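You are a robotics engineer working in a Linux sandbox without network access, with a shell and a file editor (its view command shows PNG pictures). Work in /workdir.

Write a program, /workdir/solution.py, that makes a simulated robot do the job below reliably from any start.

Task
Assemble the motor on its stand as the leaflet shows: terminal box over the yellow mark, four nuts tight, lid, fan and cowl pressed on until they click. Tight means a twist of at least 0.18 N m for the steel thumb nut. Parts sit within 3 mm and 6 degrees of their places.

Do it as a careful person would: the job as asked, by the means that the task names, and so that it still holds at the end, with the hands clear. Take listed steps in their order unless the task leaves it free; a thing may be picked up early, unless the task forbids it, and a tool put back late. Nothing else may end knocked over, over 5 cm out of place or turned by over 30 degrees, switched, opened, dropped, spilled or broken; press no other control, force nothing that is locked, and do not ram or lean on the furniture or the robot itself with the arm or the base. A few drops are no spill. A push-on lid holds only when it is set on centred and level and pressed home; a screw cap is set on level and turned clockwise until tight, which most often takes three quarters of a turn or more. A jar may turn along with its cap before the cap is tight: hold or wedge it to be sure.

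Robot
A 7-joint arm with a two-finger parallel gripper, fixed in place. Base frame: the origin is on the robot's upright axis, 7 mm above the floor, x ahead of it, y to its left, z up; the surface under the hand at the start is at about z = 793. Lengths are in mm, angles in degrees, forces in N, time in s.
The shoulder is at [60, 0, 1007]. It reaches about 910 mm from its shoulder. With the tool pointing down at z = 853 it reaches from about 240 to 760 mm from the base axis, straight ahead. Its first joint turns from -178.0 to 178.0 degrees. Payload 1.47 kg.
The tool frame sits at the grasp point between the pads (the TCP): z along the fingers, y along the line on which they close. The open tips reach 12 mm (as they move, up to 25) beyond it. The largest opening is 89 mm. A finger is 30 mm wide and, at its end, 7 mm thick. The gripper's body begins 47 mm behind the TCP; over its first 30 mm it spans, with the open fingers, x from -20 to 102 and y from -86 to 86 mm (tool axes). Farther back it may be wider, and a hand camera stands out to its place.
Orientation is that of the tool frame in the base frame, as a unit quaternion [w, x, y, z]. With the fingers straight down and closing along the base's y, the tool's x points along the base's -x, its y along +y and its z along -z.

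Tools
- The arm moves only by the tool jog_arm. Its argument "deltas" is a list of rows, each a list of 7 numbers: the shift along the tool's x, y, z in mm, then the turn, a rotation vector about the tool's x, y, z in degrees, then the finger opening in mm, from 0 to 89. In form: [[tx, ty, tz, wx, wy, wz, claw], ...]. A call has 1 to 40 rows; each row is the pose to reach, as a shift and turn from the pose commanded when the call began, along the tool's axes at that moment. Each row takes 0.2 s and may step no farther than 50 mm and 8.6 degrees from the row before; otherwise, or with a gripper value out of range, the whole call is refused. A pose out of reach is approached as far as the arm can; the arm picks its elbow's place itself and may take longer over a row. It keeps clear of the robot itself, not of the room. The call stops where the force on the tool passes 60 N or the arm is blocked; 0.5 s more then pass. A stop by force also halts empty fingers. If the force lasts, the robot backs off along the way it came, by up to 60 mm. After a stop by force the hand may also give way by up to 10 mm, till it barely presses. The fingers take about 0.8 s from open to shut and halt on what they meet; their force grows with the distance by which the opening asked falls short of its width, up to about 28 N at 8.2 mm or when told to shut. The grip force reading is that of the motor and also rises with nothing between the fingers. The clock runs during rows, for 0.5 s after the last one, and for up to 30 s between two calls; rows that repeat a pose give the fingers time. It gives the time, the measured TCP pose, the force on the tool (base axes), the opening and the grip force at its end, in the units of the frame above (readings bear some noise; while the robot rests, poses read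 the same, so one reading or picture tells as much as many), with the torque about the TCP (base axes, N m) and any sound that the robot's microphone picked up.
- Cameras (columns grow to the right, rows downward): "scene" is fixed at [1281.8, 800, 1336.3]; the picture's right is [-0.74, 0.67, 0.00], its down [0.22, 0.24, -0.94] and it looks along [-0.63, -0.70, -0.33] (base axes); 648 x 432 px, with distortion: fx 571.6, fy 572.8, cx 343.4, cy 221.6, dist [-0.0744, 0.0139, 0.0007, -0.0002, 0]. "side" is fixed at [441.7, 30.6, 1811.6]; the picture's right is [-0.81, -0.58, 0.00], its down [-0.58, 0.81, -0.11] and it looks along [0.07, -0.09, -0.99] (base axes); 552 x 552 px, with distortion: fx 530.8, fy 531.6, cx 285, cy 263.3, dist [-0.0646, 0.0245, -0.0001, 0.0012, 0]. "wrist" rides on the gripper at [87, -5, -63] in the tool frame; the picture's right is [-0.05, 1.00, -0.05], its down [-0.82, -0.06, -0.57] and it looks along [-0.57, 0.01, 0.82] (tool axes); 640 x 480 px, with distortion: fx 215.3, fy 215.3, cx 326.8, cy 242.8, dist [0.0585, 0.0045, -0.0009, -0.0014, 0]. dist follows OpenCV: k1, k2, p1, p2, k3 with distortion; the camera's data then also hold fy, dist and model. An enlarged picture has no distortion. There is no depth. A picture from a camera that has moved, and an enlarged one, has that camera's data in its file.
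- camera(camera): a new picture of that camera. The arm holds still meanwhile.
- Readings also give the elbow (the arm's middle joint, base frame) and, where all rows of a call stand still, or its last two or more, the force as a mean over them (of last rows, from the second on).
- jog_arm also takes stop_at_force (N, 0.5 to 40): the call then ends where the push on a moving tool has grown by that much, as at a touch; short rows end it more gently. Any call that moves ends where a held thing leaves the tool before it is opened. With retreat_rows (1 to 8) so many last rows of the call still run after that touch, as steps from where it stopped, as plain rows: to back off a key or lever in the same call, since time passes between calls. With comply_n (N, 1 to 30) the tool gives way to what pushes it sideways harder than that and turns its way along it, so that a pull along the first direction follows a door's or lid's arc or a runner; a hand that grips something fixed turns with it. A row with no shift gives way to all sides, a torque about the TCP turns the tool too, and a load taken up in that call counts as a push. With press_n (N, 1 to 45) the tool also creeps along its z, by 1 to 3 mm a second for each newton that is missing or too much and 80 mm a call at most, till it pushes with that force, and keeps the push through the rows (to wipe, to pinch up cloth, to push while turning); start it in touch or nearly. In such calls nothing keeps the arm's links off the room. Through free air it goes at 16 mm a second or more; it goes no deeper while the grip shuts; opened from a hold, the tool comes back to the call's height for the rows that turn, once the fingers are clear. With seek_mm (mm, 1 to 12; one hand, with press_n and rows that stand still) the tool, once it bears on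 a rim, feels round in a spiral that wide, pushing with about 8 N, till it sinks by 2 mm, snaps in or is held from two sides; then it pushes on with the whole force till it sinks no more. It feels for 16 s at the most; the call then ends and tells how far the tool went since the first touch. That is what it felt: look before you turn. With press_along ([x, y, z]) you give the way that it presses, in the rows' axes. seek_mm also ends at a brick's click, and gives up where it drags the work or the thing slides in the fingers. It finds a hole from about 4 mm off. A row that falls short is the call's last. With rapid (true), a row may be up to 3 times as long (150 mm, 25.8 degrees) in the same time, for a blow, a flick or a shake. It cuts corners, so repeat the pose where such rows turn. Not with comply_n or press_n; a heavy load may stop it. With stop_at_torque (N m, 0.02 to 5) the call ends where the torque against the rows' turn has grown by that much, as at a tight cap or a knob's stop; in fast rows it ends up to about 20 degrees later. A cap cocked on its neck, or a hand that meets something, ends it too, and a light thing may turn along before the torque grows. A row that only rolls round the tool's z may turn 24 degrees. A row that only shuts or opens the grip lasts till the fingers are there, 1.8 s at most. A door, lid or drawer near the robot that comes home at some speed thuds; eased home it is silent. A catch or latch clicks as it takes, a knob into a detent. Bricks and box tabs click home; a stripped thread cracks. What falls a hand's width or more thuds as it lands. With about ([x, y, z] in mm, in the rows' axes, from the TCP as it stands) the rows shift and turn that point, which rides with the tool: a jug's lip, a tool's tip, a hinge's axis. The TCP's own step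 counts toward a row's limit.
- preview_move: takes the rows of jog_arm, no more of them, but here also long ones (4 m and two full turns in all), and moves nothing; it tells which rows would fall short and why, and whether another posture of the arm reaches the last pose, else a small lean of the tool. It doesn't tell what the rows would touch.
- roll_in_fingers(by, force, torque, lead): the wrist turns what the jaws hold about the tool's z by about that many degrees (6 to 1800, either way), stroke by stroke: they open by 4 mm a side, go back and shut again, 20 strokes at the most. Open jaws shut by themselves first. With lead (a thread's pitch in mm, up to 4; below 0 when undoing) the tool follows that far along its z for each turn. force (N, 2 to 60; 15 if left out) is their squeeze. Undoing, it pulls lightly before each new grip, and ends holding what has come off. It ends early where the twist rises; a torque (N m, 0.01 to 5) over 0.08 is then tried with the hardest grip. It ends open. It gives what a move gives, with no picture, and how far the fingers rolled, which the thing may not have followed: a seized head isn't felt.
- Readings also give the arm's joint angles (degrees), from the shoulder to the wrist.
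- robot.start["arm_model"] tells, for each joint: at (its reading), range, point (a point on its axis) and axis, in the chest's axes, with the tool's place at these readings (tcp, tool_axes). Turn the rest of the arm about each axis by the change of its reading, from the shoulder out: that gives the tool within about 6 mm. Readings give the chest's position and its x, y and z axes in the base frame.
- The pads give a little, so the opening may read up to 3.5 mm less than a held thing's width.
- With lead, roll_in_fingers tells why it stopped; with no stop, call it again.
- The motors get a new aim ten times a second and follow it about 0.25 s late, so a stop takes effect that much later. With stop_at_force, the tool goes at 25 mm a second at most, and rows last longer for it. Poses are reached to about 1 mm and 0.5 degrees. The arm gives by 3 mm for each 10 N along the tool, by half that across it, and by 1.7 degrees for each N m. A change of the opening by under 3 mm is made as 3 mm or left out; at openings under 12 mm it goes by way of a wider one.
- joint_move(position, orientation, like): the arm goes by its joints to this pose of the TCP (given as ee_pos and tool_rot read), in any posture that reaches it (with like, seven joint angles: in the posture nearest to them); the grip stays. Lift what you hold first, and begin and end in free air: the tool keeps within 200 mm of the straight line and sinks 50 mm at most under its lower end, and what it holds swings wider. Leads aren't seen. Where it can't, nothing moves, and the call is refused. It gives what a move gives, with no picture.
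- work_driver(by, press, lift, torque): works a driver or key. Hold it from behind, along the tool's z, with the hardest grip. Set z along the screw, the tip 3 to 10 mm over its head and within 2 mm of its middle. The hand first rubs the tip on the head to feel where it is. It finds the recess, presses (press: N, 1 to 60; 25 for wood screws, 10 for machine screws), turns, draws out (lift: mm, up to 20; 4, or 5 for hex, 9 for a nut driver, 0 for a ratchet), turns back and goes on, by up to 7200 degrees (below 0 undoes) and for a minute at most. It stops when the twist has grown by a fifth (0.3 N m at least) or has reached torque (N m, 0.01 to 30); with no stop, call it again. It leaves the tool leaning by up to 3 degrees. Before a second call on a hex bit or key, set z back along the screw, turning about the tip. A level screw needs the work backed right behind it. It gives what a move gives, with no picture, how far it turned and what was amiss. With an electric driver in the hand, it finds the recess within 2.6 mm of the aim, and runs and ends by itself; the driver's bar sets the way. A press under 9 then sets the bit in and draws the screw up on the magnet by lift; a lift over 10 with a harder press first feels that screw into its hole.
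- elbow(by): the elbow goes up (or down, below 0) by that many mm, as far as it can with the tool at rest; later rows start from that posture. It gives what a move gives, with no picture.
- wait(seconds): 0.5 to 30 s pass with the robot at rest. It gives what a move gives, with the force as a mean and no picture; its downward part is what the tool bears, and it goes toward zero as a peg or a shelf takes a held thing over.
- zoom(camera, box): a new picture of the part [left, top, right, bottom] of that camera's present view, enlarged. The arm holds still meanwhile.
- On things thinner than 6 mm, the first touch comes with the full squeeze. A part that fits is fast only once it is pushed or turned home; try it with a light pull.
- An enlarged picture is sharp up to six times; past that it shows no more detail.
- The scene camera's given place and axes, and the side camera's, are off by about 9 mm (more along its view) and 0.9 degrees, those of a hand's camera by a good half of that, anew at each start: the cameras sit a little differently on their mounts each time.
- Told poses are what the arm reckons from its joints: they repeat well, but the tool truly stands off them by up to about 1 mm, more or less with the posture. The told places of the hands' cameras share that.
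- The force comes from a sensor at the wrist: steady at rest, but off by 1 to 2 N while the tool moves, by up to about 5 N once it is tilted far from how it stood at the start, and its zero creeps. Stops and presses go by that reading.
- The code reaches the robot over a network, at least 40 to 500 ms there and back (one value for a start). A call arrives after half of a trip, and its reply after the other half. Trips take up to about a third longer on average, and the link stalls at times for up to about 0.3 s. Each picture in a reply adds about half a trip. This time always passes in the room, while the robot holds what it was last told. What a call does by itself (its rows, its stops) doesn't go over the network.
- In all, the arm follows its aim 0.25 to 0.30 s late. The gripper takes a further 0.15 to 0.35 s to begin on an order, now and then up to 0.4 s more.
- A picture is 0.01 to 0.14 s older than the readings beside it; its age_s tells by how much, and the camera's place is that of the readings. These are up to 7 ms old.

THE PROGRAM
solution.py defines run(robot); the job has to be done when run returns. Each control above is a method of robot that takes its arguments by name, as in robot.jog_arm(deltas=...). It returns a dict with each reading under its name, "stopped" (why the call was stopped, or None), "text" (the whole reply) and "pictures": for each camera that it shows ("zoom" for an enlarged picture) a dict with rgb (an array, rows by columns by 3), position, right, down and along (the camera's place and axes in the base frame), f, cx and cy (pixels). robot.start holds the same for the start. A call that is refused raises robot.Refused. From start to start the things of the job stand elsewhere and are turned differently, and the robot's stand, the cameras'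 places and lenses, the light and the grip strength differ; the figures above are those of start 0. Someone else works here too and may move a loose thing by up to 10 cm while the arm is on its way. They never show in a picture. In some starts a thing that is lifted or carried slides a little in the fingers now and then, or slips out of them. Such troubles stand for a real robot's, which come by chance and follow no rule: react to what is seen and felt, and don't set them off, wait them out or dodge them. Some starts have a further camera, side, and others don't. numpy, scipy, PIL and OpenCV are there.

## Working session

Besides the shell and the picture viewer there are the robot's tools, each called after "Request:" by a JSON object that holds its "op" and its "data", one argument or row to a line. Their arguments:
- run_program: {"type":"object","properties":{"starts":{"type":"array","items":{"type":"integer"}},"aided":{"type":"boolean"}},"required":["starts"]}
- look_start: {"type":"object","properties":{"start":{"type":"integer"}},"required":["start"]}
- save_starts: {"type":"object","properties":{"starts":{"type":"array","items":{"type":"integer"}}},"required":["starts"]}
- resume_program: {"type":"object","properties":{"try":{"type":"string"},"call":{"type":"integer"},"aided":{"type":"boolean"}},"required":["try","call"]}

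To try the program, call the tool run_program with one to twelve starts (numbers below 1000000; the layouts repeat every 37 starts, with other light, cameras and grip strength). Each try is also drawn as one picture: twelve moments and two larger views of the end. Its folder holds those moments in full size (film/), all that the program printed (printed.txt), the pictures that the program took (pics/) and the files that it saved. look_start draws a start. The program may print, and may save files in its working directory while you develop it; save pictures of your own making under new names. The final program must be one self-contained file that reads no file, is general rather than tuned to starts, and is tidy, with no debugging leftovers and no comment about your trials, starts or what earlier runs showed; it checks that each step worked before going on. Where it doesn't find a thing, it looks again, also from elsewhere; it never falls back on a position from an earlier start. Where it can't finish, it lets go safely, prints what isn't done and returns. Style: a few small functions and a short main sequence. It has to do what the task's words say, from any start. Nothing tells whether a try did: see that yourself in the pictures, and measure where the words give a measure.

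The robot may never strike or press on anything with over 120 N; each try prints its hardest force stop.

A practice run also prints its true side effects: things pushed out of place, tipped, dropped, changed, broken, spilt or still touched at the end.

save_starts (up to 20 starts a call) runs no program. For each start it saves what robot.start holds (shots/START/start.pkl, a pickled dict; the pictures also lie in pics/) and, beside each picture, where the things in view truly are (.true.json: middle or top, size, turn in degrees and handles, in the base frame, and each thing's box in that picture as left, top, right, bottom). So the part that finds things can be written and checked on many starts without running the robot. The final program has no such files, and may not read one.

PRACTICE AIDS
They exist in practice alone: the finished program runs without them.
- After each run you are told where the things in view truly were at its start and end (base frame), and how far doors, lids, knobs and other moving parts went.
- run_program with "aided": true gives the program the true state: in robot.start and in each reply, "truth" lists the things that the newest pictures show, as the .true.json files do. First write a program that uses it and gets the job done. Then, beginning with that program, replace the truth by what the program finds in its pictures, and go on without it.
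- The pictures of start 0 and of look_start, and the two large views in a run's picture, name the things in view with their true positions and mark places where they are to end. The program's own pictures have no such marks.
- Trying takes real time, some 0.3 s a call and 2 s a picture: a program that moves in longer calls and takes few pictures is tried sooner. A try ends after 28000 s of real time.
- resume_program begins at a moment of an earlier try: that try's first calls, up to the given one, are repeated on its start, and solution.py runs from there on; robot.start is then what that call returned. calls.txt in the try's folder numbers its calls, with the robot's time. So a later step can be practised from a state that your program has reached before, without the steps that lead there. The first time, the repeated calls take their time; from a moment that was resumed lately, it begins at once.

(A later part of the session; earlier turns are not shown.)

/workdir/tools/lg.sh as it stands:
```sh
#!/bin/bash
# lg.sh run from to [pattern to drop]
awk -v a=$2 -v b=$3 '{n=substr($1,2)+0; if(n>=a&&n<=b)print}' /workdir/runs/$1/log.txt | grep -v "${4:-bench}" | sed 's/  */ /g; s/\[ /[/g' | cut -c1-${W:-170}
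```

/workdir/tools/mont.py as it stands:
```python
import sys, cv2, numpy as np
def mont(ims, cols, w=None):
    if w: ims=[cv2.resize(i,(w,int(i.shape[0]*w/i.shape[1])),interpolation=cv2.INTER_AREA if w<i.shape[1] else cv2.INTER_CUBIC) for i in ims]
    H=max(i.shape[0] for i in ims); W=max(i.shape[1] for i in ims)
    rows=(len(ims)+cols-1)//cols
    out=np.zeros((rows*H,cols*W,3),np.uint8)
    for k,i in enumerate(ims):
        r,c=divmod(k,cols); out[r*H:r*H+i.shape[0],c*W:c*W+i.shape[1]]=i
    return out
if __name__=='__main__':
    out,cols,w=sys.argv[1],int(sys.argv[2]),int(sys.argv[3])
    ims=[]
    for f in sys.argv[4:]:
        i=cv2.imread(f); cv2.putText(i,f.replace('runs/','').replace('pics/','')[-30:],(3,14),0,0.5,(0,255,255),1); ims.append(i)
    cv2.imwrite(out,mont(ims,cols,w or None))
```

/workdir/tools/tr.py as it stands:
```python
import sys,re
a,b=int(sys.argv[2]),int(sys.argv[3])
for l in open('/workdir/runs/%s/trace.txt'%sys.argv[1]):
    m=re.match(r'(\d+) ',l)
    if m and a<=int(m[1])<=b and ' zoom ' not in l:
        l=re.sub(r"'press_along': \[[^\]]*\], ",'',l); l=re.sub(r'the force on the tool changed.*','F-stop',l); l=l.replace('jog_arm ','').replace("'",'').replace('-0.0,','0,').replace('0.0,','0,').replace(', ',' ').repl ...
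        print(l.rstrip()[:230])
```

Request:
{"op": "run_program", "data": {
  "starts": [112,113,114,115,116,117,118,119,120,121,122,123],
  "aided": false
}}

```text
start 112: the program ran to its end; ended at 1842 s after 778 calls; force stops 0; side effects: none; picture: runs/052_start112/film.png
truly, at the start (base frame, mm): ball bearing middle [148.0, 557.0, 814.0], turned 162.0 degrees; ball bearing middle [351.0, 644.0, 814.0], turned 162.0 degrees; stator middle [18.0, 518.0, 849.0], turned -151.0 degrees; rotor middle [303.0, 603.0, 827.0], turned 100.0 degrees; end shield middle [378.0, 331.0, 819.0], turned -106.0 degrees; terminal board middle [22.0, 625.0, 820.0], turned 120.0 degrees; steel thumb nut middle [152.0, 418.0, 817.0], turned -91.0 degrees; steel thumb nut middle [153.0, 481.0, 817.0], turned 64.0 degrees; steel thumb nut middle [375.0, 489.0, 817.0], turned 17.0 degrees; steel thumb nut middle [268.0, 379.0, 817.0], turned -157.0 degrees; terminal box lid middle [149.0, 294.0, 822.0], turned 160.0 degrees; cooling fan middle [-103.0, 474.0, 821.0], turned -95.0 degrees; fan cowl middle [483.0, 511.0, 829.0], turned 80.0 degrees; motor stand middle [267.0, 489.0, 881.0], turned -3.0 degrees
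truly, at the end (base frame, mm): ball bearing middle [266.0, 489.0, 865.0], turned 162.0 degrees; ball bearing middle [266.0, 489.0, 930.0], turned -94.0 degrees; stator middle [265.0, 472.0, 897.0], turned -3.0 degrees; rotor middle [266.0, 489.0, 900.0], turned 165.0 degrees; end shield middle [266.0, 489.0, 940.0], turned -92.0 degrees; terminal board middle [263.0, 437.0, 914.0], turned 178.0 degrees; steel thumb nut middle [231.0, 527.0, 951.0], turned 11.0 degrees; steel thumb nut middle [305.0, 524.0, 951.0], turned 121.0 degrees; steel thumb nut middle [301.0, 450.0, 951.0], turned 171.0 degrees; steel thumb nut middle [228.0, 454.0, 951.0], turned 112.0 degrees; terminal box lid middle [263.0, 436.0, 916.0], turned -2.0 degrees; cooling fan middle [266.0, 489.0, 965.0], turned -138.0 degrees; fan cowl middle [266.0, 489.0, 963.0], turned 119.0 degrees; motor stand middle [266.0, 489.0, 881.0], turned -3.0 degrees; leaflet middle [356.0, 768.0, 942.0], turned -7.0 degrees; lid middle [63.0, 850.0, 1019.0], turned -10.0 degrees
TROUBLE step 7 call 203: the fingers missed the ball bearing <install put_on fetch pick_up take>
Setback: the fingers missed the ball bearing.
steps 16 sim 1841 real 3459

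start 113: the program ran to its end; ended at 2263 s after 998 calls; force stops 0; side effects: none; picture: runs/052_start113/film.png
truly, at the start (base frame, mm): ball bearing middle [338.0, 193.0, 797.0], turned 137.0 degrees; ball bearing middle [311.0, 130.0, 797.0], turned 157.0 degrees; stator middle [198.0, 493.0, 833.0], turned 8.0 degrees; rotor middle [478.0, 459.0, 812.0], turned -151.0 degrees; end shield middle [452.0, 186.0, 802.0], turned 56.0 degrees; terminal board middle [468.0, 41.0, 804.0], turned -177.0 degrees; steel thumb nut middle [331.0, 450.0, 801.0], turned 1.0 degrees; steel thumb nut middle [83.0, 505.0, 801.0], turned -135.0 degrees; steel thumb nut middle [250.0, 235.0, 801.0], turned -71.0 degrees; steel thumb nut middle [268.0, 348.0, 801.0], turned -103.0 degrees; terminal box lid middle [251.0, 407.0, 806.0], turned -74.0 degrees; cooling fan middle [636.0, 280.0, 805.0], turned -135.0 degrees; fan cowl middle [397.0, 101.0, 813.0], turned 150.0 degrees; motor stand middle [408.0, 349.0, 865.0], turned -58.0 degrees; dusting brush middle [276.0, 666.0, 801.0], turned -84.0 degrees; leaflet middle [599.0, 544.0, 926.0], turned -42.0 degrees
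truly, at the end (base frame, mm): ball bearing middle [409.0, 349.0, 848.0], turned 137.0 degrees; ball bearing middle [409.0, 349.0, 913.0], turned -148.0 degrees; stator middle [394.0, 340.0, 881.0], turned -58.0 degrees; rotor middle [409.0, 349.0, 884.0], turned -87.0 degrees; end shield middle [409.0, 349.0, 923.0], turned 32.0 degrees; terminal board middle [363.0, 321.0, 898.0], turned 122.0 degrees; steel thumb nut middle [459.0, 337.0, 935.0], turned 155.0 degrees; steel thumb nut middle [358.0, 361.0, 935.0], turned -12.0 degrees; steel thumb nut middle [420.0, 400.0, 935.0], turned 46.0 degrees; steel thumb nut middle [397.0, 298.0, 935.0], turned 44.0 degrees; terminal box lid middle [363.0, 321.0, 900.0], turned -58.0 degrees; cooling fan middle [409.0, 349.0, 949.0], turned -134.0 degrees; fan cowl middle [409.0, 349.0, 947.0], turned 159.0 degrees; motor stand middle [408.0, 349.0, 865.0], turned -58.0 degrees; leaflet middle [599.0, 544.0, 926.0], turned -42.0 degrees
steps 16 sim 2262 real 4672

start 114: the program ran to its end; ended at 2037 s after 770 calls; force stops 0; side effects: none; picture: runs/052_start114/film.png
truly, at the start (base frame, mm): ball bearing middle [410.0, 376.0, 807.0], turned 75.0 degrees; ball bearing middle [178.0, 807.0, 807.0], turned -6.0 degrees; stator middle [477.0, 707.0, 842.0], turned -62.0 degrees; rotor middle [279.0, 584.0, 821.0], turned 30.0 degrees; end shield middle [404.0, 285.0, 812.0], turned 86.0 degrees; terminal board middle [262.0, 353.0, 813.0], turned -164.0 degrees; steel thumb nut middle [188.0, 510.0, 810.0], turned 111.0 degrees; steel thumb nut middle [350.0, 659.0, 810.0], turned 64.0 degrees; steel thumb nut middle [152.0, 628.0, 810.0], turned 37.0 degrees; steel thumb nut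 middle [241.0, 443.0, 810.0], turned -5.0 degrees; terminal box lid middle [537.0, 495.0, 815.0], turned 152.0 degrees; cooling fan middle [302.0, 274.0, 814.0], turned -8.0 degrees; fan cowl middle [559.0, 320.0, 822.0], turned -46.0 degrees; motor stand middle [402.0, 507.0, 874.0], turned -77.0 degrees
truly, at the end (base frame, mm): ball bearing middle [402.0, 507.0, 858.0], turned 51.0 degrees; ball bearing middle [402.0, 507.0, 923.0], turned 34.0 degrees; stator middle [386.0, 504.0, 890.0], turned -77.0 degrees; rotor middle [402.0, 507.0, 893.0], turned -129.0 degrees; end shield middle [402.0, 507.0, 933.0], turned -167.0 degrees; terminal board middle [351.0, 496.0, 907.0], turned 103.0 degrees; steel thumb nut middle [357.0, 535.0, 944.0], turned -118.0 degrees; steel thumb nut middle [374.0, 463.0, 944.0], turned 172.0 degrees; steel thumb nut middle [446.0, 480.0, 944.0], turned 104.0 degrees; steel thumb nut middle [429.0, 551.0, 944.0], turned 111.0 degrees; terminal box lid middle [350.0, 495.0, 910.0], turned -77.0 degrees; cooling fan middle [402.0, 507.0, 958.0], turned -1.0 degrees; fan cowl middle [402.0, 507.0, 956.0], turned -66.0 degrees; motor stand middle [402.0, 507.0, 874.0], turned -77.0 degrees; leaflet middle [702.0, 561.0, 935.0], turned -75.0 degrees
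steps 16 sim 2036 real 3529

start 115: the program ran to its end; ended at 1908 s after 791 calls; force stops 0; side effects: none; picture: runs/052_start115/film.png
truly, at the start (base frame, mm): ball bearing middle [282.0, -337.0, 808.0], turned 124.0 degrees; ball bearing middle [570.0, -409.0, 808.0], turned 40.0 degrees; stator middle [485.0, -474.0, 843.0], turned -34.0 degrees; rotor middle [330.0, -599.0, 822.0], turned 89.0 degrees; end shield middle [157.0, -319.0, 813.0], turned -93.0 degrees; terminal board middle [354.0, -346.0, 814.0], turned -61.0 degrees; steel thumb nut middle [550.0, -301.0, 811.0], turned 2.0 degrees; steel thumb nut middle [26.0, -337.0, 811.0], turned 38.0 degrees; steel thumb nut middle [418.0, -347.0, 811.0], turned 109.0 degrees; steel thumb nut middle [356.0, -301.0, 811.0], turned -152.0 degrees; terminal box lid middle [560.0, -491.0, 816.0], turned 38.0 degrees; cooling fan middle [60.0, -283.0, 815.0], turned 92.0 degrees; fan cowl middle [70.0, -617.0, 823.0], turned 114.0 degrees; motor stand middle [340.0, -473.0, 875.0], turned 175.0 degrees
truly, at the end (base frame, mm): ball bearing middle [340.0, -473.0, 924.0], turned 45.0 degrees; ball bearing middle [340.0, -473.0, 859.0], turned -61.0 degrees; stator middle [341.0, -456.0, 891.0], turned 175.0 degrees; rotor middle [340.0, -473.0, 894.0], turned 104.0 degrees; end shield middle [340.0, -473.0, 934.0], turned -95.0 degrees; terminal board middle [344.0, -421.0, 908.0], turned -5.0 degrees; steel thumb nut middle [301.0, -507.0, 945.0], turned 80.0 degrees; steel thumb nut middle [380.0, -439.0, 945.0], turned -125.0 degrees; steel thumb nut middle [374.0, -513.0, 945.0], turned -133.0 degrees; steel thumb nut middle [307.0, -433.0, 945.0], turned -25.0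 degrees; terminal box lid middle [344.0, -420.0, 911.0], turned 175.0 degrees; cooling fan middle [340.0, -473.0, 959.0], turned 130.0 degrees; fan cowl middle [340.0, -473.0, 957.0], turned 135.0 degrees; motor stand middle [340.0, -473.0, 875.0], turned 175.0 degrees; leaflet middle [261.0, -807.0, 936.0], turned 168.0 degrees; lid middle [588.0, -797.0, 1013.0], turned -151.0 degrees
TROUBLE step 6 call 160: the rotor has slipped <install put_on fetch stand_rotor_up put_on insert line_up check_load>
Setback: the rotor has slipped.
TROUBLE step 6 call 182: the rotor has slipped <install put_on fetch stand_rotor_up put_on insert line_up check_load>
Setback: the rotor has slipped.
TROUBLE step 7 call 246: a part slipped out of the fingers <install put_on insert line_up go follow send>
Setback: a part slipped out of the fingers.
steps 16 sim 1907 real 3372

start 116: the program ran to its end; ended at 1724 s after 794 calls; force stops 0; side effects: none; picture: runs/052_start116/film.png
truly, at the start (base frame, mm): ball bearing middle [645.0, 211.0, 807.0], turned -170.0 degrees; ball bearing middle [295.0, 240.0, 807.0], turned 95.0 degrees; stator middle [287.0, 446.0, 842.0], turned 127.0 degrees; rotor middle [467.0, 457.0, 821.0], turned -146.0 degrees; end shield middle [528.0, 24.0, 812.0], turned -76.0 degrees; terminal board middle [371.0, 386.0, 813.0], turned 83.0 degrees; steel thumb nut middle [299.0, 188.0, 810.0], turned -11.0 degrees; steel thumb nut middle [295.0, 326.0, 810.0], turned 73.0 degrees; steel thumb nut middle [524.0, 353.0, 810.0], turned -162.0 degrees; steel thumb nut middle [447.0, 110.0, 810.0], turned 166.0 degrees; terminal box lid middle [244.0, 209.0, 815.0], turned -117.0 degrees; cooling fan middle [438.0, -53.0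, 814.0], turned 137.0 degrees; fan cowl middle [686.0, 119.0, 822.0], turned 18.0 degrees; motor stand middle [438.0, 267.0, 874.0], turned -71.0 degrees
truly, at the end (base frame, mm): ball bearing middle [438.0, 267.0, 858.0], turned -146.0 degrees; ball bearing middle [438.0, 267.0, 923.0], turned 18.0 degrees; stator middle [423.0, 262.0, 890.0], turned -71.0 degrees; rotor middle [438.0, 267.0, 893.0], turned 36.0 degrees; end shield middle [438.0, 267.0, 933.0], turned -71.0 degrees; terminal board middle [389.0, 251.0, 907.0], turned 109.0 degrees; steel thumb nut middle [391.0, 290.0, 944.0], turned 114.0 degrees; steel thumb nut middle [461.0, 314.0, 944.0], turned -165.0 degrees; steel thumb nut middle [485.0, 244.0, 944.0], turned -89.0 degrees; steel thumb nut middle [416.0, 220.0, 944.0], turned -46.0 degrees; terminal box lid middle [388.0, 250.0, 909.0], turned -71.0 degrees; cooling fan middle [438.0, 267.0, 958.0], turned -161.0 degrees; fan cowl middle [438.0, 267.0, 956.0], turned 28.0 degrees; motor stand middle [438.0, 267.0, 874.0], turned -71.0 degrees; leaflet middle [740.0, 384.0, 935.0], turned -58.0 degrees; lid middle [620.0, 627.0, 1012.0], turned -53.0 degrees
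steps 16 sim 1723 real 3433

start 117: the program ran to its end; ended at 2333 s after 1195 calls; force stops 0; side effects: none; picture: runs/052_start117/film.png
truly, at the start (base frame, mm): ball bearing middle [388.0, 284.0, 811.0], turned -36.0 degrees; ball bearing middle [698.0, 295.0, 811.0], turned 101.0 degrees; stator middle [656.0, 466.0, 846.0], turned -178.0 degrees; rotor middle [683.0, 120.0, 825.0], turned -147.0 degrees; end shield middle [461.0, 61.0, 816.0], turned 140.0 degrees; terminal board middle [438.0, 383.0, 817.0], turned -130.0 degrees; steel thumb nut middle [504.0, 432.0, 814.0], turned 121.0 degrees; steel thumb nut middle [723.0, 234.0, 814.0], turned -149.0 degrees; steel thumb nut middle [378.0, 403.0, 814.0], turned -161.0 degrees; steel thumb nut middle [395.0, 218.0, 814.0], turned -143.0 degrees; terminal box lid middle [510.0, 511.0, 819.0], turned -160.0 degrees; cooling fan middle [296.0, 102.0, 818.0], turned 166.0 degrees; fan cowl middle [615.0, 51.0, 826.0], turned -103.0 degrees; motor stand middle [574.0, 321.0, 878.0], turned -121.0 degrees
truly, at the end (base frame, mm): ball bearing middle [574.0, 322.0, 927.0], turned -33.0 degrees; ball bearing middle [574.0, 322.0, 862.0], turned 134.0 degrees; stator middle [560.0, 331.0, 894.0], turned -124.0 degrees; rotor middle [574.0, 322.0, 897.0], turned 66.0 degrees; end shield middle [574.0, 322.0, 937.0], turned 148.0 degrees; terminal board middle [530.0, 351.0, 911.0], turned -123.0 degrees; steel thumb nut middle [586.0, 271.0, 948.0], turned 165.0 degrees; steel thumb nut middle [524.0, 310.0, 948.0], turned 28.0 degrees; steel thumb nut middle [562.0, 372.0, 948.0], turned -11.0 degrees; steel thumb nut middle [625.0, 334.0, 948.0], turned -9.0 degrees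; terminal box lid middle [530.0, 351.0, 913.0], turned -123.0 degrees; cooling fan middle [574.0, 322.0, 962.0], turned 148.0 degrees; fan cowl middle [574.0, 322.0, 960.0], turned -44.0 degrees; motor stand middle [574.0, 322.0, 878.0], turned -121.0 degrees; leaflet middle [872.0, 186.0, 939.0], turned -103.0 degrees
TROUBLE step 12 call 424: a part slipped out of the fingers <run_nut_on insert line_up go follow send>
Setback: a part slipped out of the fingers.
steps 16 sim 2332 real 5358

start 118: the program ran to its end; ended at 1937 s after 693 calls; force stops 0; side effects: mo bearing0 on the floor; picture: runs/052_start118/film.png
truly, at the start (base frame, mm): ball bearing middle [473.0, 442.0, 808.0], turned -91.0 degrees; ball bearing middle [410.0, 371.0, 808.0], turned -29.0 degrees; stator middle [658.0, 504.0, 844.0], turned -47.0 degrees; rotor middle [418.0, 89.0, 822.0], turned -12.0 degrees; end shield middle [549.0, 159.0, 813.0], turned 79.0 degrees; terminal board middle [438.0, 287.0, 814.0], turned -6.0 degrees; steel thumb nut middle [731.0, 179.0, 812.0], turned -100.0 degrees; steel thumb nut middle [499.0, 594.0, 812.0], turned -166.0 degrees; steel thumb nut middle [440.0, 222.0, 812.0], turned 47.0 degrees; steel thumb nut middle [762.0, 299.0, 812.0], turned 170.0 degrees; terminal box lid middle [510.0, 516.0, 817.0], turned 176.0 degrees; cooling fan middle [356.0, 113.0, 816.0], turned 61.0 degrees; fan cowl middle [667.0, 50.0, 823.0], turned -89.0 degrees
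truly, at the end (base frame, mm): ball bearing middle [-1537.0, 2776.0, 8.0], turned 143.0 degrees; ball bearing middle [618.0, 333.0, 859.0], turned -12.0 degrees; stator middle [603.0, 341.0, 892.0], turned -117.0 degrees; rotor middle [617.0, 333.0, 895.0], turned 170.0 degrees; end shield middle [549.0, 159.0, 813.0], turned 79.0 degrees; terminal board middle [571.0, 357.0, 908.0], turned -117.0 degrees; steel thumb nut middle [731.0, 179.0, 812.0], turned -100.0 degrees; steel thumb nut middle [499.0, 594.0, 812.0], turned -166.0 degrees; steel thumb nut middle [440.0, 222.0, 812.0], turned 47.0 degrees; steel thumb nut middle [762.0, 299.0, 812.0], turned 170.0 degrees; terminal box lid middle [570.0, 358.0, 911.0], turned -117.0 degrees; cooling fan middle [356.0, 113.0, 816.0], turned 61.0 degrees; fan cowl middle [667.0, 50.0, 823.0], turned -89.0 degrees; motor stand middle [618.0, 333.0, 876.0], turned -117.0 degrees; leaflet middle [919.0, 189.0, 936.0], turned -114.0 degrees
TROUBLE step 6 call 182: the rotor has slipped <install put_on fetch stand_rotor_up put_on insert line_up check_load>
Setback: the rotor has slipped.
TROUBLE step 7 call 303: a part slipped out of the fingers <install put_on insert line_up go follow send>
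Setback: a part slipped out of the fingers.
TROUBLE step 7 call 379: no ball bearing is to be seen <install find locate>
Setback: no ball bearing is to be seen.
TROUBLE step 7 call 413: no ball bearing is to be seen <install find locate>
Setback: no ball bearing is to be seen.
TROUBLE step 7 call 453: no ball bearing is to be seen <install find locate>
Setback: no ball bearing is to be seen.
TROUBLE step 7 call 489: no ball bearing is to be seen <install find locate>
Setback: no ball bearing is to be seen.
TROUBLE step 7 call 533: no ball bearing is to be seen <install find locate>
Setback: no ball bearing is to be seen.
TROUBLE step 7 call 579: no ball bearing is to be seen <install find locate>
Setback: no ball bearing is to be seen.
TROUBLE step 7 call 613: no ball bearing is to be seen <install find locate>
Setback: no ball bearing is to be seen.
TROUBLE step 7 call 645: no ball bearing is to be seen <install find locate>
Setback: no ball bearing is to be seen.
TROUBLE step 7 call 691: no ball bearing is to be seen <install find locate>
Setback: no ball bearing is to be seen.
Stopped because no ball bearing is to be seen. Not done: ball bearing, end shield, thumb nut, thumb nut, thumb nut, thumb nut, tightening the nuts, cooling fan, fan cowl
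steps 7 sim 1936 real 2623

start 119: the program ran to its end; ended at 1949 s after 951 calls; force stops 0; side effects: none; picture: runs/052_start119/film.png
truly, at the start (base frame, mm): ball bearing middle [322.0, 437.0, 805.0], turned 83.0 degrees; ball bearing middle [216.0, 511.0, 805.0], turned 61.0 degrees; stator middle [525.0, 646.0, 841.0], turned 152.0 degrees; rotor middle [317.0, 202.0, 819.0], turned -157.0 degrees; end shield middle [414.0, 342.0, 810.0], turned -167.0 degrees; terminal board middle [234.0, 617.0, 811.0], turned 69.0 degrees; steel thumb nut middle [301.0, 510.0, 809.0], turned -17.0 degrees; steel thumb nut middle [293.0, 569.0, 809.0], turned -105.0 degrees; steel thumb nut middle [256.0, 463.0, 809.0], turned -108.0 degrees; steel thumb nut middle [324.0, 345.0, 809.0], turned 21.0 degrees; terminal box lid middle [509.0, 758.0, 814.0], turned 82.0 degrees; cooling fan middle [241.0, 265.0, 813.0], turned 109.0 degrees; fan cowl middle [550.0, 278.0, 820.0], turned -142.0 degrees; motor stand middle [447.0, 488.0, 873.0], turned -86.0 degrees; leaflet middle [725.0, 506.0, 933.0], turned -86.0 degrees
truly, at the end (base frame, mm): ball bearing middle [447.0, 489.0, 921.0], turned 41.0 degrees; ball bearing middle [447.0, 489.0, 856.0], turned 81.0 degrees; stator middle [430.0, 488.0, 889.0], turned -88.0 degrees; rotor middle [447.0, 489.0, 892.0], turned -176.0 degrees; end shield middle [447.0, 489.0, 931.0], turned -87.0 degrees; terminal board middle [394.0, 487.0, 905.0], turned -88.0 degrees; steel thumb nut middle [413.0, 449.0, 943.0], turned 110.0 degrees; steel thumb nut middle [486.0, 454.0, 943.0], turned 1.0 degrees; steel thumb nut middle [408.0, 523.0, 943.0], turned 27.0 degrees; steel thumb nut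 middle [482.0, 528.0, 943.0], turned 68.0 degrees; terminal box lid middle [394.0, 486.0, 908.0], turned -88.0 degrees; cooling fan middle [447.0, 489.0, 956.0], turned 110.0 degrees; fan cowl middle [447.0, 489.0, 955.0], turned -71.0 degrees; motor stand middle [447.0, 489.0, 873.0], turned -86.0 degrees; leaflet middle [725.0, 506.0, 933.0], turned -86.0 degrees
TROUBLE step 3 call 85: the stator has been moved <install put_on fetch pick_up take reach_for>
Setback: the stator has been moved.
steps 16 sim 1949 real 3865

start 120: the program ran to its end; ended at 2191 s after 1033 calls; force stops 0; side effects: none; picture: runs/052_start120/film.png
truly, at the start (base frame, mm): ball bearing middle [411.0, 111.0, 799.0], turned -117.0 degrees; ball bearing middle [398.0, 385.0, 799.0], turned 76.0 degrees; stator middle [604.0, 277.0, 835.0], turned -69.0 degrees; rotor middle [458.0, 220.0, 813.0], turned 135.0 degrees; end shield middle [597.0, -40.0, 804.0], turned 158.0 degrees; terminal board middle [732.0, 315.0, 805.0], turned -35.0 degrees; steel thumb nut middle [622.0, 361.0, 803.0], turned -63.0 degrees; steel thumb nut middle [625.0, -134.0, 803.0], turned 143.0 degrees; steel thumb nut middle [696.0, 133.0, 803.0], turned 163.0 degrees; steel thumb nut middle [453.0, -49.0, 803.0], turned -42.0 degrees; terminal box lid middle [377.0, 222.0, 808.0], turned 143.0 degrees; cooling fan middle [513.0, -152.0, 807.0], turned 12.0 degrees; fan cowl middle [726.0, -56.0, 814.0], turned -5.0 degrees; motor stand middle [593.0, 111.0, 867.0], turned -97.0 degrees
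truly, at the end (base frame, mm): ball bearing middle [594.0, 110.0, 915.0], turned -149.0 degrees; ball bearing middle [593.0, 110.0, 850.0], turned 9.0 degrees; stator middle [577.0, 112.0, 883.0], turned -97.0 degrees; rotor middle [594.0, 111.0, 886.0], turned -158.0 degrees; end shield middle [594.0, 111.0, 925.0], turned 173.0 degrees; terminal board middle [541.0, 117.0, 899.0], turned -96.0 degrees; steel thumb nut middle [625.0, 70.0, 937.0], turned 10.0 degrees; steel thumb nut middle [561.0, 152.0, 937.0], turned -35.0 degrees; steel thumb nut middle [552.0, 79.0, 937.0], turned -40.0 degrees; steel thumb nut middle [634.0, 143.0, 937.0], turned 121.0 degrees; terminal box lid middle [541.0, 117.0, 902.0], turned -97.0 degrees; cooling fan middle [594.0, 111.0, 950.0], turned 38.0 degrees; fan cowl middle [594.0, 111.0, 949.0], turned -17.0 degrees; motor stand middle [593.0, 111.0, 867.0], turned -97.0 degrees; leaflet middle [915.0, 205.0, 927.0], turned -83.0 degrees
TROUBLE step 4 call 102: a part slipped out of the fingers <install put_on fetch pick_up feel send>
Setback: a part slipped out of the fingers.
TROUBLE step 8 call 262: a part slipped out of the fingers <install put_on insert line_up go follow send>
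Setback: a part slipped out of the fingers.
TROUBLE step 12 call 462: a part slipped out of the fingers <run_nut_on insert line_up go follow send>
Setback: a part slipped out of the fingers.
steps 16 sim 2191 real 4313

start 121: the program ran to its end; ended at 1598 s after 738 calls; force stops 0; side effects: none; picture: runs/052_start121/film.png
truly, at the start (base frame, mm): ball bearing middle [197.0, 360.0, 800.0], turned 15.0 degrees; ball bearing middle [124.0, 371.0, 800.0], turned -89.0 degrees; stator middle [111.0, 558.0, 836.0], turned -23.0 degrees; rotor middle [356.0, 580.0, 815.0], turned -141.0 degrees; end shield middle [476.0, 412.0, 805.0], turned 180.0 degrees; terminal board middle [34.0, 487.0, 807.0], turned 56.0 degrees; steel thumb nut middle [316.0, 336.0, 804.0], turned -175.0 degrees; steel thumb nut middle [524.0, 321.0, 804.0], turned 126.0 degrees; steel thumb nut middle [482.0, 295.0, 804.0], turned -33.0 degrees; steel thumb nut middle [520.0, 237.0, 804.0], turned -108.0 degrees; terminal box lid middle [425.0, 274.0, 809.0], turned 20.0 degrees; cooling fan middle [166.0, 452.0, 808.0], turned -74.0 degrees; fan cowl middle [561.0, 520.0, 816.0], turned 0.0 degrees; motor stand middle [308.0, 486.0, 868.0], turned -20.0 degrees; leaflet middle [417.0, 743.0, 929.0], turned -10.0 degrees; lid middle [158.0, 878.0, 1006.0], turned -17.0 degrees
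truly, at the end (base frame, mm): ball bearing middle [308.0, 487.0, 851.0], turned 7.0 degrees; ball bearing middle [308.0, 486.0, 916.0], turned -97.0 degrees; stator middle [302.0, 471.0, 884.0], turned -21.0 degrees; rotor middle [308.0, 486.0, 887.0], turned -115.0 degrees; end shield middle [308.0, 486.0, 926.0], turned -111.0 degrees; terminal board middle [289.0, 438.0, 901.0], turned -21.0 degrees; steel thumb nut middle [286.0, 534.0, 938.0], turned -24.0 degrees; steel thumb nut middle [355.0, 508.0, 938.0], turned -82.0 degrees; steel thumb nut middle [329.0, 439.0, 938.0], turned 132.0 degrees; steel thumb nut middle [260.0, 465.0, 938.0], turned 74.0 degrees; terminal box lid middle [290.0, 437.0, 903.0], turned -21.0 degrees; cooling fan middle [308.0, 486.0, 952.0], turned -95.0 degrees; fan cowl middle [308.0, 486.0, 950.0], turned 20.0 degrees; motor stand middle [308.0, 486.0, 868.0], turned -21.0 degrees; leaflet middle [417.0, 743.0, 929.0], turned -10.0 degrees; lid middle [158.0, 878.0, 1006.0], turned -17.0 degrees
steps 16 sim 1598 real 2864

start 122: the program ran to its end; ended at 1720 s after 772 calls; force stops 0; side effects: none; picture: runs/052_start122/film.png
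truly, at the start (base frame, mm): ball bearing middle [421.0, 346.0, 801.0], turned -27.0 degrees; ball bearing middle [500.0, 297.0, 801.0], turned 94.0 degrees; stator middle [687.0, 381.0, 836.0], turned 55.0 degrees; rotor middle [749.0, 162.0, 814.0], turned -133.0 degrees; end shield middle [522.0, 90.0, 806.0], turned -105.0 degrees; terminal board middle [523.0, -17.0, 807.0], turned -167.0 degrees; steel thumb nut middle [512.0, 487.0, 804.0], turned 111.0 degrees; steel thumb nut middle [625.0, 456.0, 804.0], turned 177.0 degrees; steel thumb nut middle [579.0, 427.0, 804.0], turned -120.0 degrees; steel thumb nut middle [410.0, 217.0, 804.0], turned -122.0 degrees; terminal box lid middle [569.0, 500.0, 809.0], turned -107.0 degrees; cooling fan middle [375.0, 86.0, 808.0], turned -86.0 degrees; fan cowl middle [669.0, -3.0, 816.0], turned -169.0 degrees; motor stand middle [600.0, 224.0, 868.0], turned -101.0 degrees
truly, at the end (base frame, mm): ball bearing middle [600.0, 225.0, 917.0], turned -125.0 degrees; ball bearing middle [600.0, 224.0, 852.0], turned 64.0 degrees; stator middle [583.0, 228.0, 884.0], turned -101.0 degrees; rotor middle [600.0, 225.0, 887.0], turned 136.0 degrees; end shield middle [600.0, 225.0, 927.0], turned -101.0 degrees; terminal board middle [548.0, 235.0, 901.0], turned -101.0 degrees; steel thumb nut middle [629.0, 181.0, 938.0], turned -150.0 degrees; steel thumb nut middle [556.0, 195.0, 938.0], turned -70.0 degrees; steel thumb nut middle [642.0, 254.0, 938.0], turned -3.0 degrees; steel thumb nut middle [570.0, 267.0, 938.0], turned 24.0 degrees; terminal box lid middle [548.0, 234.0, 903.0], turned -100.0 degrees; cooling fan middle [600.0, 225.0, 952.0], turned -70.0 degrees; fan cowl middle [600.0, 225.0, 950.0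], turned -176.0 degrees; motor stand middle [599.0, 224.0, 868.0], turned -101.0 degrees; leaflet middle [907.0, 176.0, 929.0], turned -97.0 degrees
steps 16 sim 1719 real 3255

start 123: the program ran to its end; ended at 1569 s after 748 calls; force stops 0; side effects: none; picture: runs/052_start123/film.png
truly, at the start (base frame, mm): ball bearing middle [87.0, 513.0, 798.0], turned -35.0 degrees; ball bearing middle [310.0, 622.0, 798.0], turned 146.0 degrees; stator middle [271.0, 557.0, 834.0], turned 30.0 degrees; rotor middle [449.0, 478.0, 812.0], turned 73.0 degrees; end shield middle [385.0, 228.0, 803.0], turned 111.0 degrees; terminal board middle [187.0, 395.0, 805.0], turned -98.0 degrees; steel thumb nut middle [405.0, 148.0, 802.0], turned 82.0 degrees; steel thumb nut middle [483.0, 246.0, 802.0], turned -25.0 degrees; steel thumb nut middle [195.0, 518.0, 802.0], turned -147.0 degrees; steel thumb nut middle [52.0, 596.0, 802.0], turned 37.0 degrees; terminal box lid middle [319.0, 162.0, 807.0], turned -168.0 degrees; cooling fan middle [130.0, 407.0, 806.0], turned 2.0 degrees; fan cowl middle [246.0, 327.0, 814.0], turned 59.0 degrees; motor stand middle [343.0, 426.0, 866.0], turned -53.0 degrees; leaflet middle [629.0, 582.0, 927.0], turned -54.0 degrees
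truly, at the end (base frame, mm): ball bearing middle [343.0, 426.0, 849.0], turned -91.0 degrees; ball bearing middle [343.0, 426.0, 914.0], turned 171.0 degrees; stator middle [329.0, 416.0, 882.0], turned -55.0 degrees; rotor middle [344.0, 426.0, 885.0], turned 44.0 degrees; end shield middle [344.0, 426.0, 924.0], turned 127.0 degrees; terminal board middle [299.0, 396.0, 899.0], turned 123.0 degrees; steel thumb nut middle [292.0, 434.0, 936.0], turned -85.0 degrees; steel thumb nut middle [336.0, 375.0, 936.0], turned 145.0 degrees; steel thumb nut middle [351.0, 478.0, 936.0], turned -38.0 degrees; steel thumb nut middle [395.0, 419.0, 936.0], turned 114.0 degrees; terminal box lid middle [300.0, 396.0, 901.0], turned -55.0 degrees; cooling fan middle [344.0, 426.0, 950.0], turned 7.0 degrees; fan cowl middle [344.0, 426.0, 948.0], turned -18.0 degrees; motor stand middle [343.0, 426.0, 866.0], turned -53.0 degrees; leaflet middle [629.0, 582.0, 927.0], turned -54.0 degrees; lid middle [465.0, 837.0, 1004.0], turned -56.0 degrees
steps 16 sim 1569 real 2739
```

```bash
cd /workdir && W=170 tools/lg.sh 052_start118 285 312 'bench\|hunches'; python3 tools/tr.py 052_start118 298 305 | cut -c1-210; echo; for s in 115 118; do grep -B9 "TROUBLE.*rotor has slipped" runs/052_start$s/log.txt | grep "PLAN\|take\|took\|slid\|check_load" | grep -v none | sed 's/  */ /g' | cut -c1-150; done; for s in 113 117 119 120; do echo $s; grep STEP runs/052_start$s/log.txt | awk '{printf "%s:%s ",$3,$1}'; echo; done
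```

```text
[287] fit058 rotor [616.9 334.17 827.9 ] yaw -12.1 tilt 0.3 score 0.90 see
[287] sits? rotor [0.59 -0.11 0.57] tilt 0.3 yaw 0.0 score 0.90
[287] STEP 7 install ['ball bearing'] sim 771 real 1457
[295] fit059 ball bearing [471.67 442.3 804.25] yaw 0.0 tilt 0.0 score 1.12 revisit
[295] sits? ball bearing [-164.87 74.87 -117.58] tilt 0.0 yaw 0.0 score 1.12
[295] PLAN seat on rotor ball bearing w 30 tilt 0 cost 4.2 r604 att [-0. 0. -2.] bend 53 -> r650 att [-0. 0. -43.] bend 75 tip 0
[297] fit060 ball bearing [471.57 442.39 804.24] yaw 0.0 tilt 0.0 score 1.14 see
[301] fit061 ball bearing [471.35 442.04 804.24] yaw 0.0 tilt 0.0 score 1.09 take
[301] fit062 ball bearing [471.66 442.35 804.63] yaw 0.0 tilt 0.1 score 1.10 take
[301] took ball bearing opening 29.2 off [-0.78 0.15 0.39 -0.09 0.21 0.02]
[303] ! jog_arm {'heard': 'thud', 'stopped in row 15': 'the held thing left the tool; the commanded pose is now the measured one'}
[303] TROUBLE step 7 call 303: a part slipped out of the fingers <install put_on insert line_up go follow send> ion: [-0.1, -0.1, 1007.1]
[304] ! jog_arm {'heard': 'thud, thud, thud'}
[304] STEP 7 install ['ball bearing'] sim 813 real 1491
[312] fit063 ball bearing [596.54 349.52 805.32] yaw -0.1 tilt 0.0 score 0.00 revisit
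298 {n: 2 d: [-0.1 -0.1 -0.2 0 0.1 0 38.0]} -> 795.8 [471.7 442.8 879.8] F [0 -0.2 -0.4] [0.02 0.01 0.0] o 38.0 0.1 [42 31 6 90 -3 60 4] {}
299 {force: 7 n: 24 d: [-0.1 0.1 47.9 0 0.1 0 38.0]} -> 801.5 [471.7 442.6 832.3] F [0 0 -0.5] [-0.02 0 0.0] o 38.0 0.1 [42 34 6 92 -4 54 4] {}
300 {n: 3 d: [0 0 0 0 0 0 0.0]} -> 803.4 [471.8 442.7 832.5] F [-0.02 -0.06 -0.35] [-0.02 0.02 0.0] o 29.2 28.0 [42 34 6 92 -4 54 4] {}
302 {force: 16 n: 12 d: [0 0 -22.0 0 0 0 0.0]} -> 807.6 [471.7 442.5 854.5] F [0.3 -0.1 -1.1] [-0.01 0.06 -0.01] o 29.2 27.7 [42 32 6 91 -4 57 4] {}
303 {n: 18 d: [27.4 179.8 -160 0.2 -0.2 57.0 0.0]} -> 811.3 [597.1 349.5 1019.8] F [0.3 0.3 -0.7] [-0.07 0.03 -0.02] o 0.0 22.8 [35 37 -4 57 3 86 36] {heard: thud stopped in row 15: the held thing left the tool
304 {n: 5 d: [0 0 -55.0 0.6 0.8 0 0.0]} -> 813.3 [597.1 349.4 1075.0] F [0.2 -0.2 -0.4] [0.01 0.03 0.0] o 0.0 22.6 [34 42 -4 40 3 98 36] {heard: thud thud thud}
305 {n: 15 d: [-45.4 -60.3 52.1 -19.9 5.6 -37.1 89.0]} -> 818.3 [556.7 413.7 1023.4] F [0.51 -0.59 -0.51] [0.05 0.07 -0.01] o 88.8 0.1 [49 46 -3 43 -17 96 12] {}

[151] PLAN seat on rotor holder rotor w 37 tilt -65 cost 13.3 r658 att [-23. 11. 64.] bend 90 -> r582 att [64. 9. 98.] bend 98 tip 0
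[157] fit036 rotor [ 259.25 -598.3 822.85] yaw 179.7 tilt 90.6 score 0.56 take
[157] fit037 rotor [ 261.02 -598.25 821.29] yaw -2.7 tilt 89.3 score 0.82 take
[157] took rotor opening 37.2 off [-0.09 0.13 0.24 -0.21 -0.18 0.12]
[160] fit038 rotor [ 162. -571.42 863.91] yaw 16.5 tilt 6.1 score 0.50 check_load
[160] slid 5.00 [ 3.34 -0.27 -2.45 -0.2 -4.77 -0.01] opening 37.2
[160] TROUBLE step 6 call 160: the rotor has slipped <install put_on fetch stand_rotor_up put_on insert line_up check_load> 
[173] PLAN seat on rotor holder rotor w 37 tilt -55 cost 12.7 r460 att [ 30. 18. -58.] bend 74 -> r572 att [ 44. -33. 53.] bend 49 tip 0
[179] fit041 rotor [ 193.75 -404.96 821.41] yaw -152.2 tilt 89.9 score 1.06 take
[179] fit042 rotor [ 193.32 -405.45 822.27] yaw 47.0 tilt 90.3 score 0.98 take
[179] took rotor opening 36.4 off [ 0.93 0.19 -0.33 0.07 0.04 0.09]
[182] fit043 rotor [ 152.6 -571.13 865.75] yaw -29.0 tilt 2.6 score 0.33 check_load
[182] slid 1.37 [-3.74 -0.31 0.89 -0.1 2.25 -0. ] opening 36.4
[182] TROUBLE step 6 call 182: the rotor has slipped <install put_on fetch stand_rotor_up put_on insert line_up check_load> 
[172] PLAN seat on rotor holder rotor w 37 tilt -55 cost 12.7 r367 att [ 31. -16. -118.] bend 40 -> r620 att [ 49. -25. 63.] bend 59 tip 0
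[178] fit040 rotor [434.32 158.06 821.35] yaw -102.4 tilt 89.5 score 0.68 take
[178] fit041 rotor [434.21 158.03 824.06] yaw 77.4 tilt 90.7 score 0.78 take
[178] took rotor opening 37.3 off [ 1.78 -0.73 -0.93 0.23 0.15 -0.1 ]
[182] fit042 rotor [667.22 164.05 867.49] yaw 76.7 tilt 5.1 score 0.46 check_load
[182] slid 4.33 [ 7.49 0.01 1.53 -0.02 -6.46 0. ] opening 37.3
[182] TROUBLE step 6 call 182: the rotor has slipped <install put_on fetch stand_rotor_up put_on insert line_up check_load> 
113
0:[1] 1:[33] 2:[33] 3:[56] 4:[87] 5:[112] 6:[151] 7:[205] 8:[255] 9:[278] 10:[330] 11:[381] 12:[432] 13:[489] 14:[927] 15:[960] 
117
0:[1] 1:[33] 2:[33] 3:[56] 4:[85] 5:[112] 6:[147] 7:[196] 8:[230] 9:[253] 10:[304] 11:[355] 12:[406] 12:[425] 13:[479] 14:[1126] 15:[1162] 
119
0:[1] 1:[33] 2:[33] 3:[56] 3:[86] 4:[113] 5:[171] 6:[225] 7:[271] 8:[304] 9:[329] 10:[380] 11:[433] 12:[502] 13:[555] 14:[875] 15:[914] 
120
0:[1] 1:[33] 2:[33] 3:[56] 4:[85] 4:[103] 5:[128] 6:[166] 7:[212] 8:[246] 8:[264] 9:[289] 10:[340] 11:[392] 12:[444] 12:[463] 13:[616] 14:[959] 15:[997] 
```

```bash
cd /workdir && for s in 113 117; do grep twists runs/052_start$s/log.txt | sed 's/  */ /g' | cut -c1-130; echo; done
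```

```text
[511] twists 252 [ 0.02 -0.01 0. -0.02 0.01 0.02 0.01 0. 0.02 0.03 0. 0.14] [0.8 0. 1.5] 0 15
[532] twists 136 [0.02 0.03 0.05 0.04 0.02 0.01 0.04 0.04 0.08 0.09 0.15] [ 0. -0.5 0.2] 0 12
[553] twists 192 [-0.02 -0.03 0. -0.04 -0.05 -0.04 0. 0. -0.04 0. 0.14] [ 0. 0.1 -0.1] 0 12
[570] twists 172 [ 0. 0.01 -0.02 -0.01 -0.03 0.02 0.02 0. 0.02 0.13] [ 0.1 -0.2 0.4] 0 11
[606] twists 36 [ 0.15 0.11 0.06 0.08 0.24 0.17 0.1 0.05 -0.03 0.23 0.18 0.07] [-2. -2.6 0.4] 8 27
[656] twists 74 [0.15 0.08 0.01 0.15 0.18 0.14 0.08 0.01 0.15 0.2 0.16 0.03] [-1.6 -0.6 2.4] 8 41
[701] twists 30 [0.17 0.11 0.09 0. 0.16 0.16 0.1 0.05 0.14 0.22 0.14 0.08] [ 0.8 -0.3 0.2] 8 36
[737] twists 60 [0.07 0.05 0.24 0.19 0.11 0.05 0.03 0.15 0.16 0.13 0.08 0.01] [-5.3 -2.8 0. ] 8 28
[779] twists 12 [0.12 0.04 0.05 0.23 0.17 0.12 0.06 0.06 0.22 0.16 0.1 0.02] [-0.7 0.9 0.3] 8 33
[823] twists 24 [0.14 0.11 0.01 0.16 0.21 0.14 0.1 0.03 0.16 0.22 0.11 0.05] [-0.3 0.1 0.3] 8 35
[874] twists 36 [0.11 0.04 0.1 0.18 0.17 0.09 0.01 0.08 0.21 0.15 0.1 0. ] [-0.3 -0.4 2.1] 8 42
[925] twists 36 [0.11 0.08 0.08 0.2 0.18 0.1 0.07 0.07 0.23 0.2 0.14 0.07] [ 0.3 0.5 -0.3] 8 42

[504] twists 256 [ 0. -0.01 0.01 0.01 0.02 0.01 0.03 0.06 0.06 0.08 0.1 0.14] [-0.9 -2.7 0.2] 0 18
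[525] twists 126 [0.03 0.06 0.04 0.04 0.01 0.09 0.07 0.06 0.07 0.09 0.1 0.12] [ 0. -2.3 0.3] 0 15
[549] twists 224 [-0.02 0.01 0. 0.02 0.03 -0.02 -0.02 0.03 0.05 0.03 0. 0.17] [-5.7 -0.8 0.9] 0 15
[570] twists 178 [0.02 0.01 0.03 0.04 0.04 0.02 0.02 0.02 0.03 0.09 0.13] [-3.1 -2. 1. ] 0 12
[679] twists 6 [ 0.02 -0.01 0.15 0.12 0.06 -0.01 -0.01 0.16 0.18 0.08 0.01 -0.06] [-2.5 -2.4 1.2] 30 97
[716] twists 92 [ 0.04 0.07 0.24 0.16 0.06 0.02 0.04 0.2 0.16 0.1 -0.03 0.03] [-3.8 0.8 0.2] 8 31
[808] twists 86 [ 0.11 0.21 0.16 0.05 -0.01 0.11 0.18 0.13 0.09 0.02 0.11 0.23] [-3.5 -2.2 1.2] 22 80
[849] twists 88 [ 0.05 -0.02 0.04 0.22 0.14 0.06 0.03 0.04 0.21 0.15 0.1 0.02] [-4.2 -0.3 0.2] 8 32
[942] twists 36 [0.08 0.18 0.14 0.08 0.01 0.03 0.2 0.14 0.07 0.01 0.11 0.22] [-0.6 0.6 0. ] 26 84
[972] twists 44 [0.09 0.04 0.09 0.22 0.14 0.09 0.03 0.08 0.23 0.17 0.09 0.04] [-3.4 -1.8 0.1] 8 23
[1007] twists 24 [ 0.11 0.06 -0.04 0.13 0.19 0.12 0.03 0.07 0.22 0.14 0.07 0.02] [-0.9 0.7 0.2] 8 26
[1124] twists 38 [ 0.12 0.05 -0.04 0.13 0.18 0.14 0.07 -0.02 0.11 0.2 0.13 0.08] [-2.5 -2.2 0.9] 30 105
```

```bash
cd /workdir && python3 tools/mont.py tmp/b.jpg 3 560 runs/052_start115/fit/037_0* runs/052_start115/fit/042_0* runs/052_start118/fit/041_0* runs/052_start115/fit/038_0* runs/052_start115/fit/043_0* runs/052_start118/fit/042_0*
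```

```text
(no output)
```

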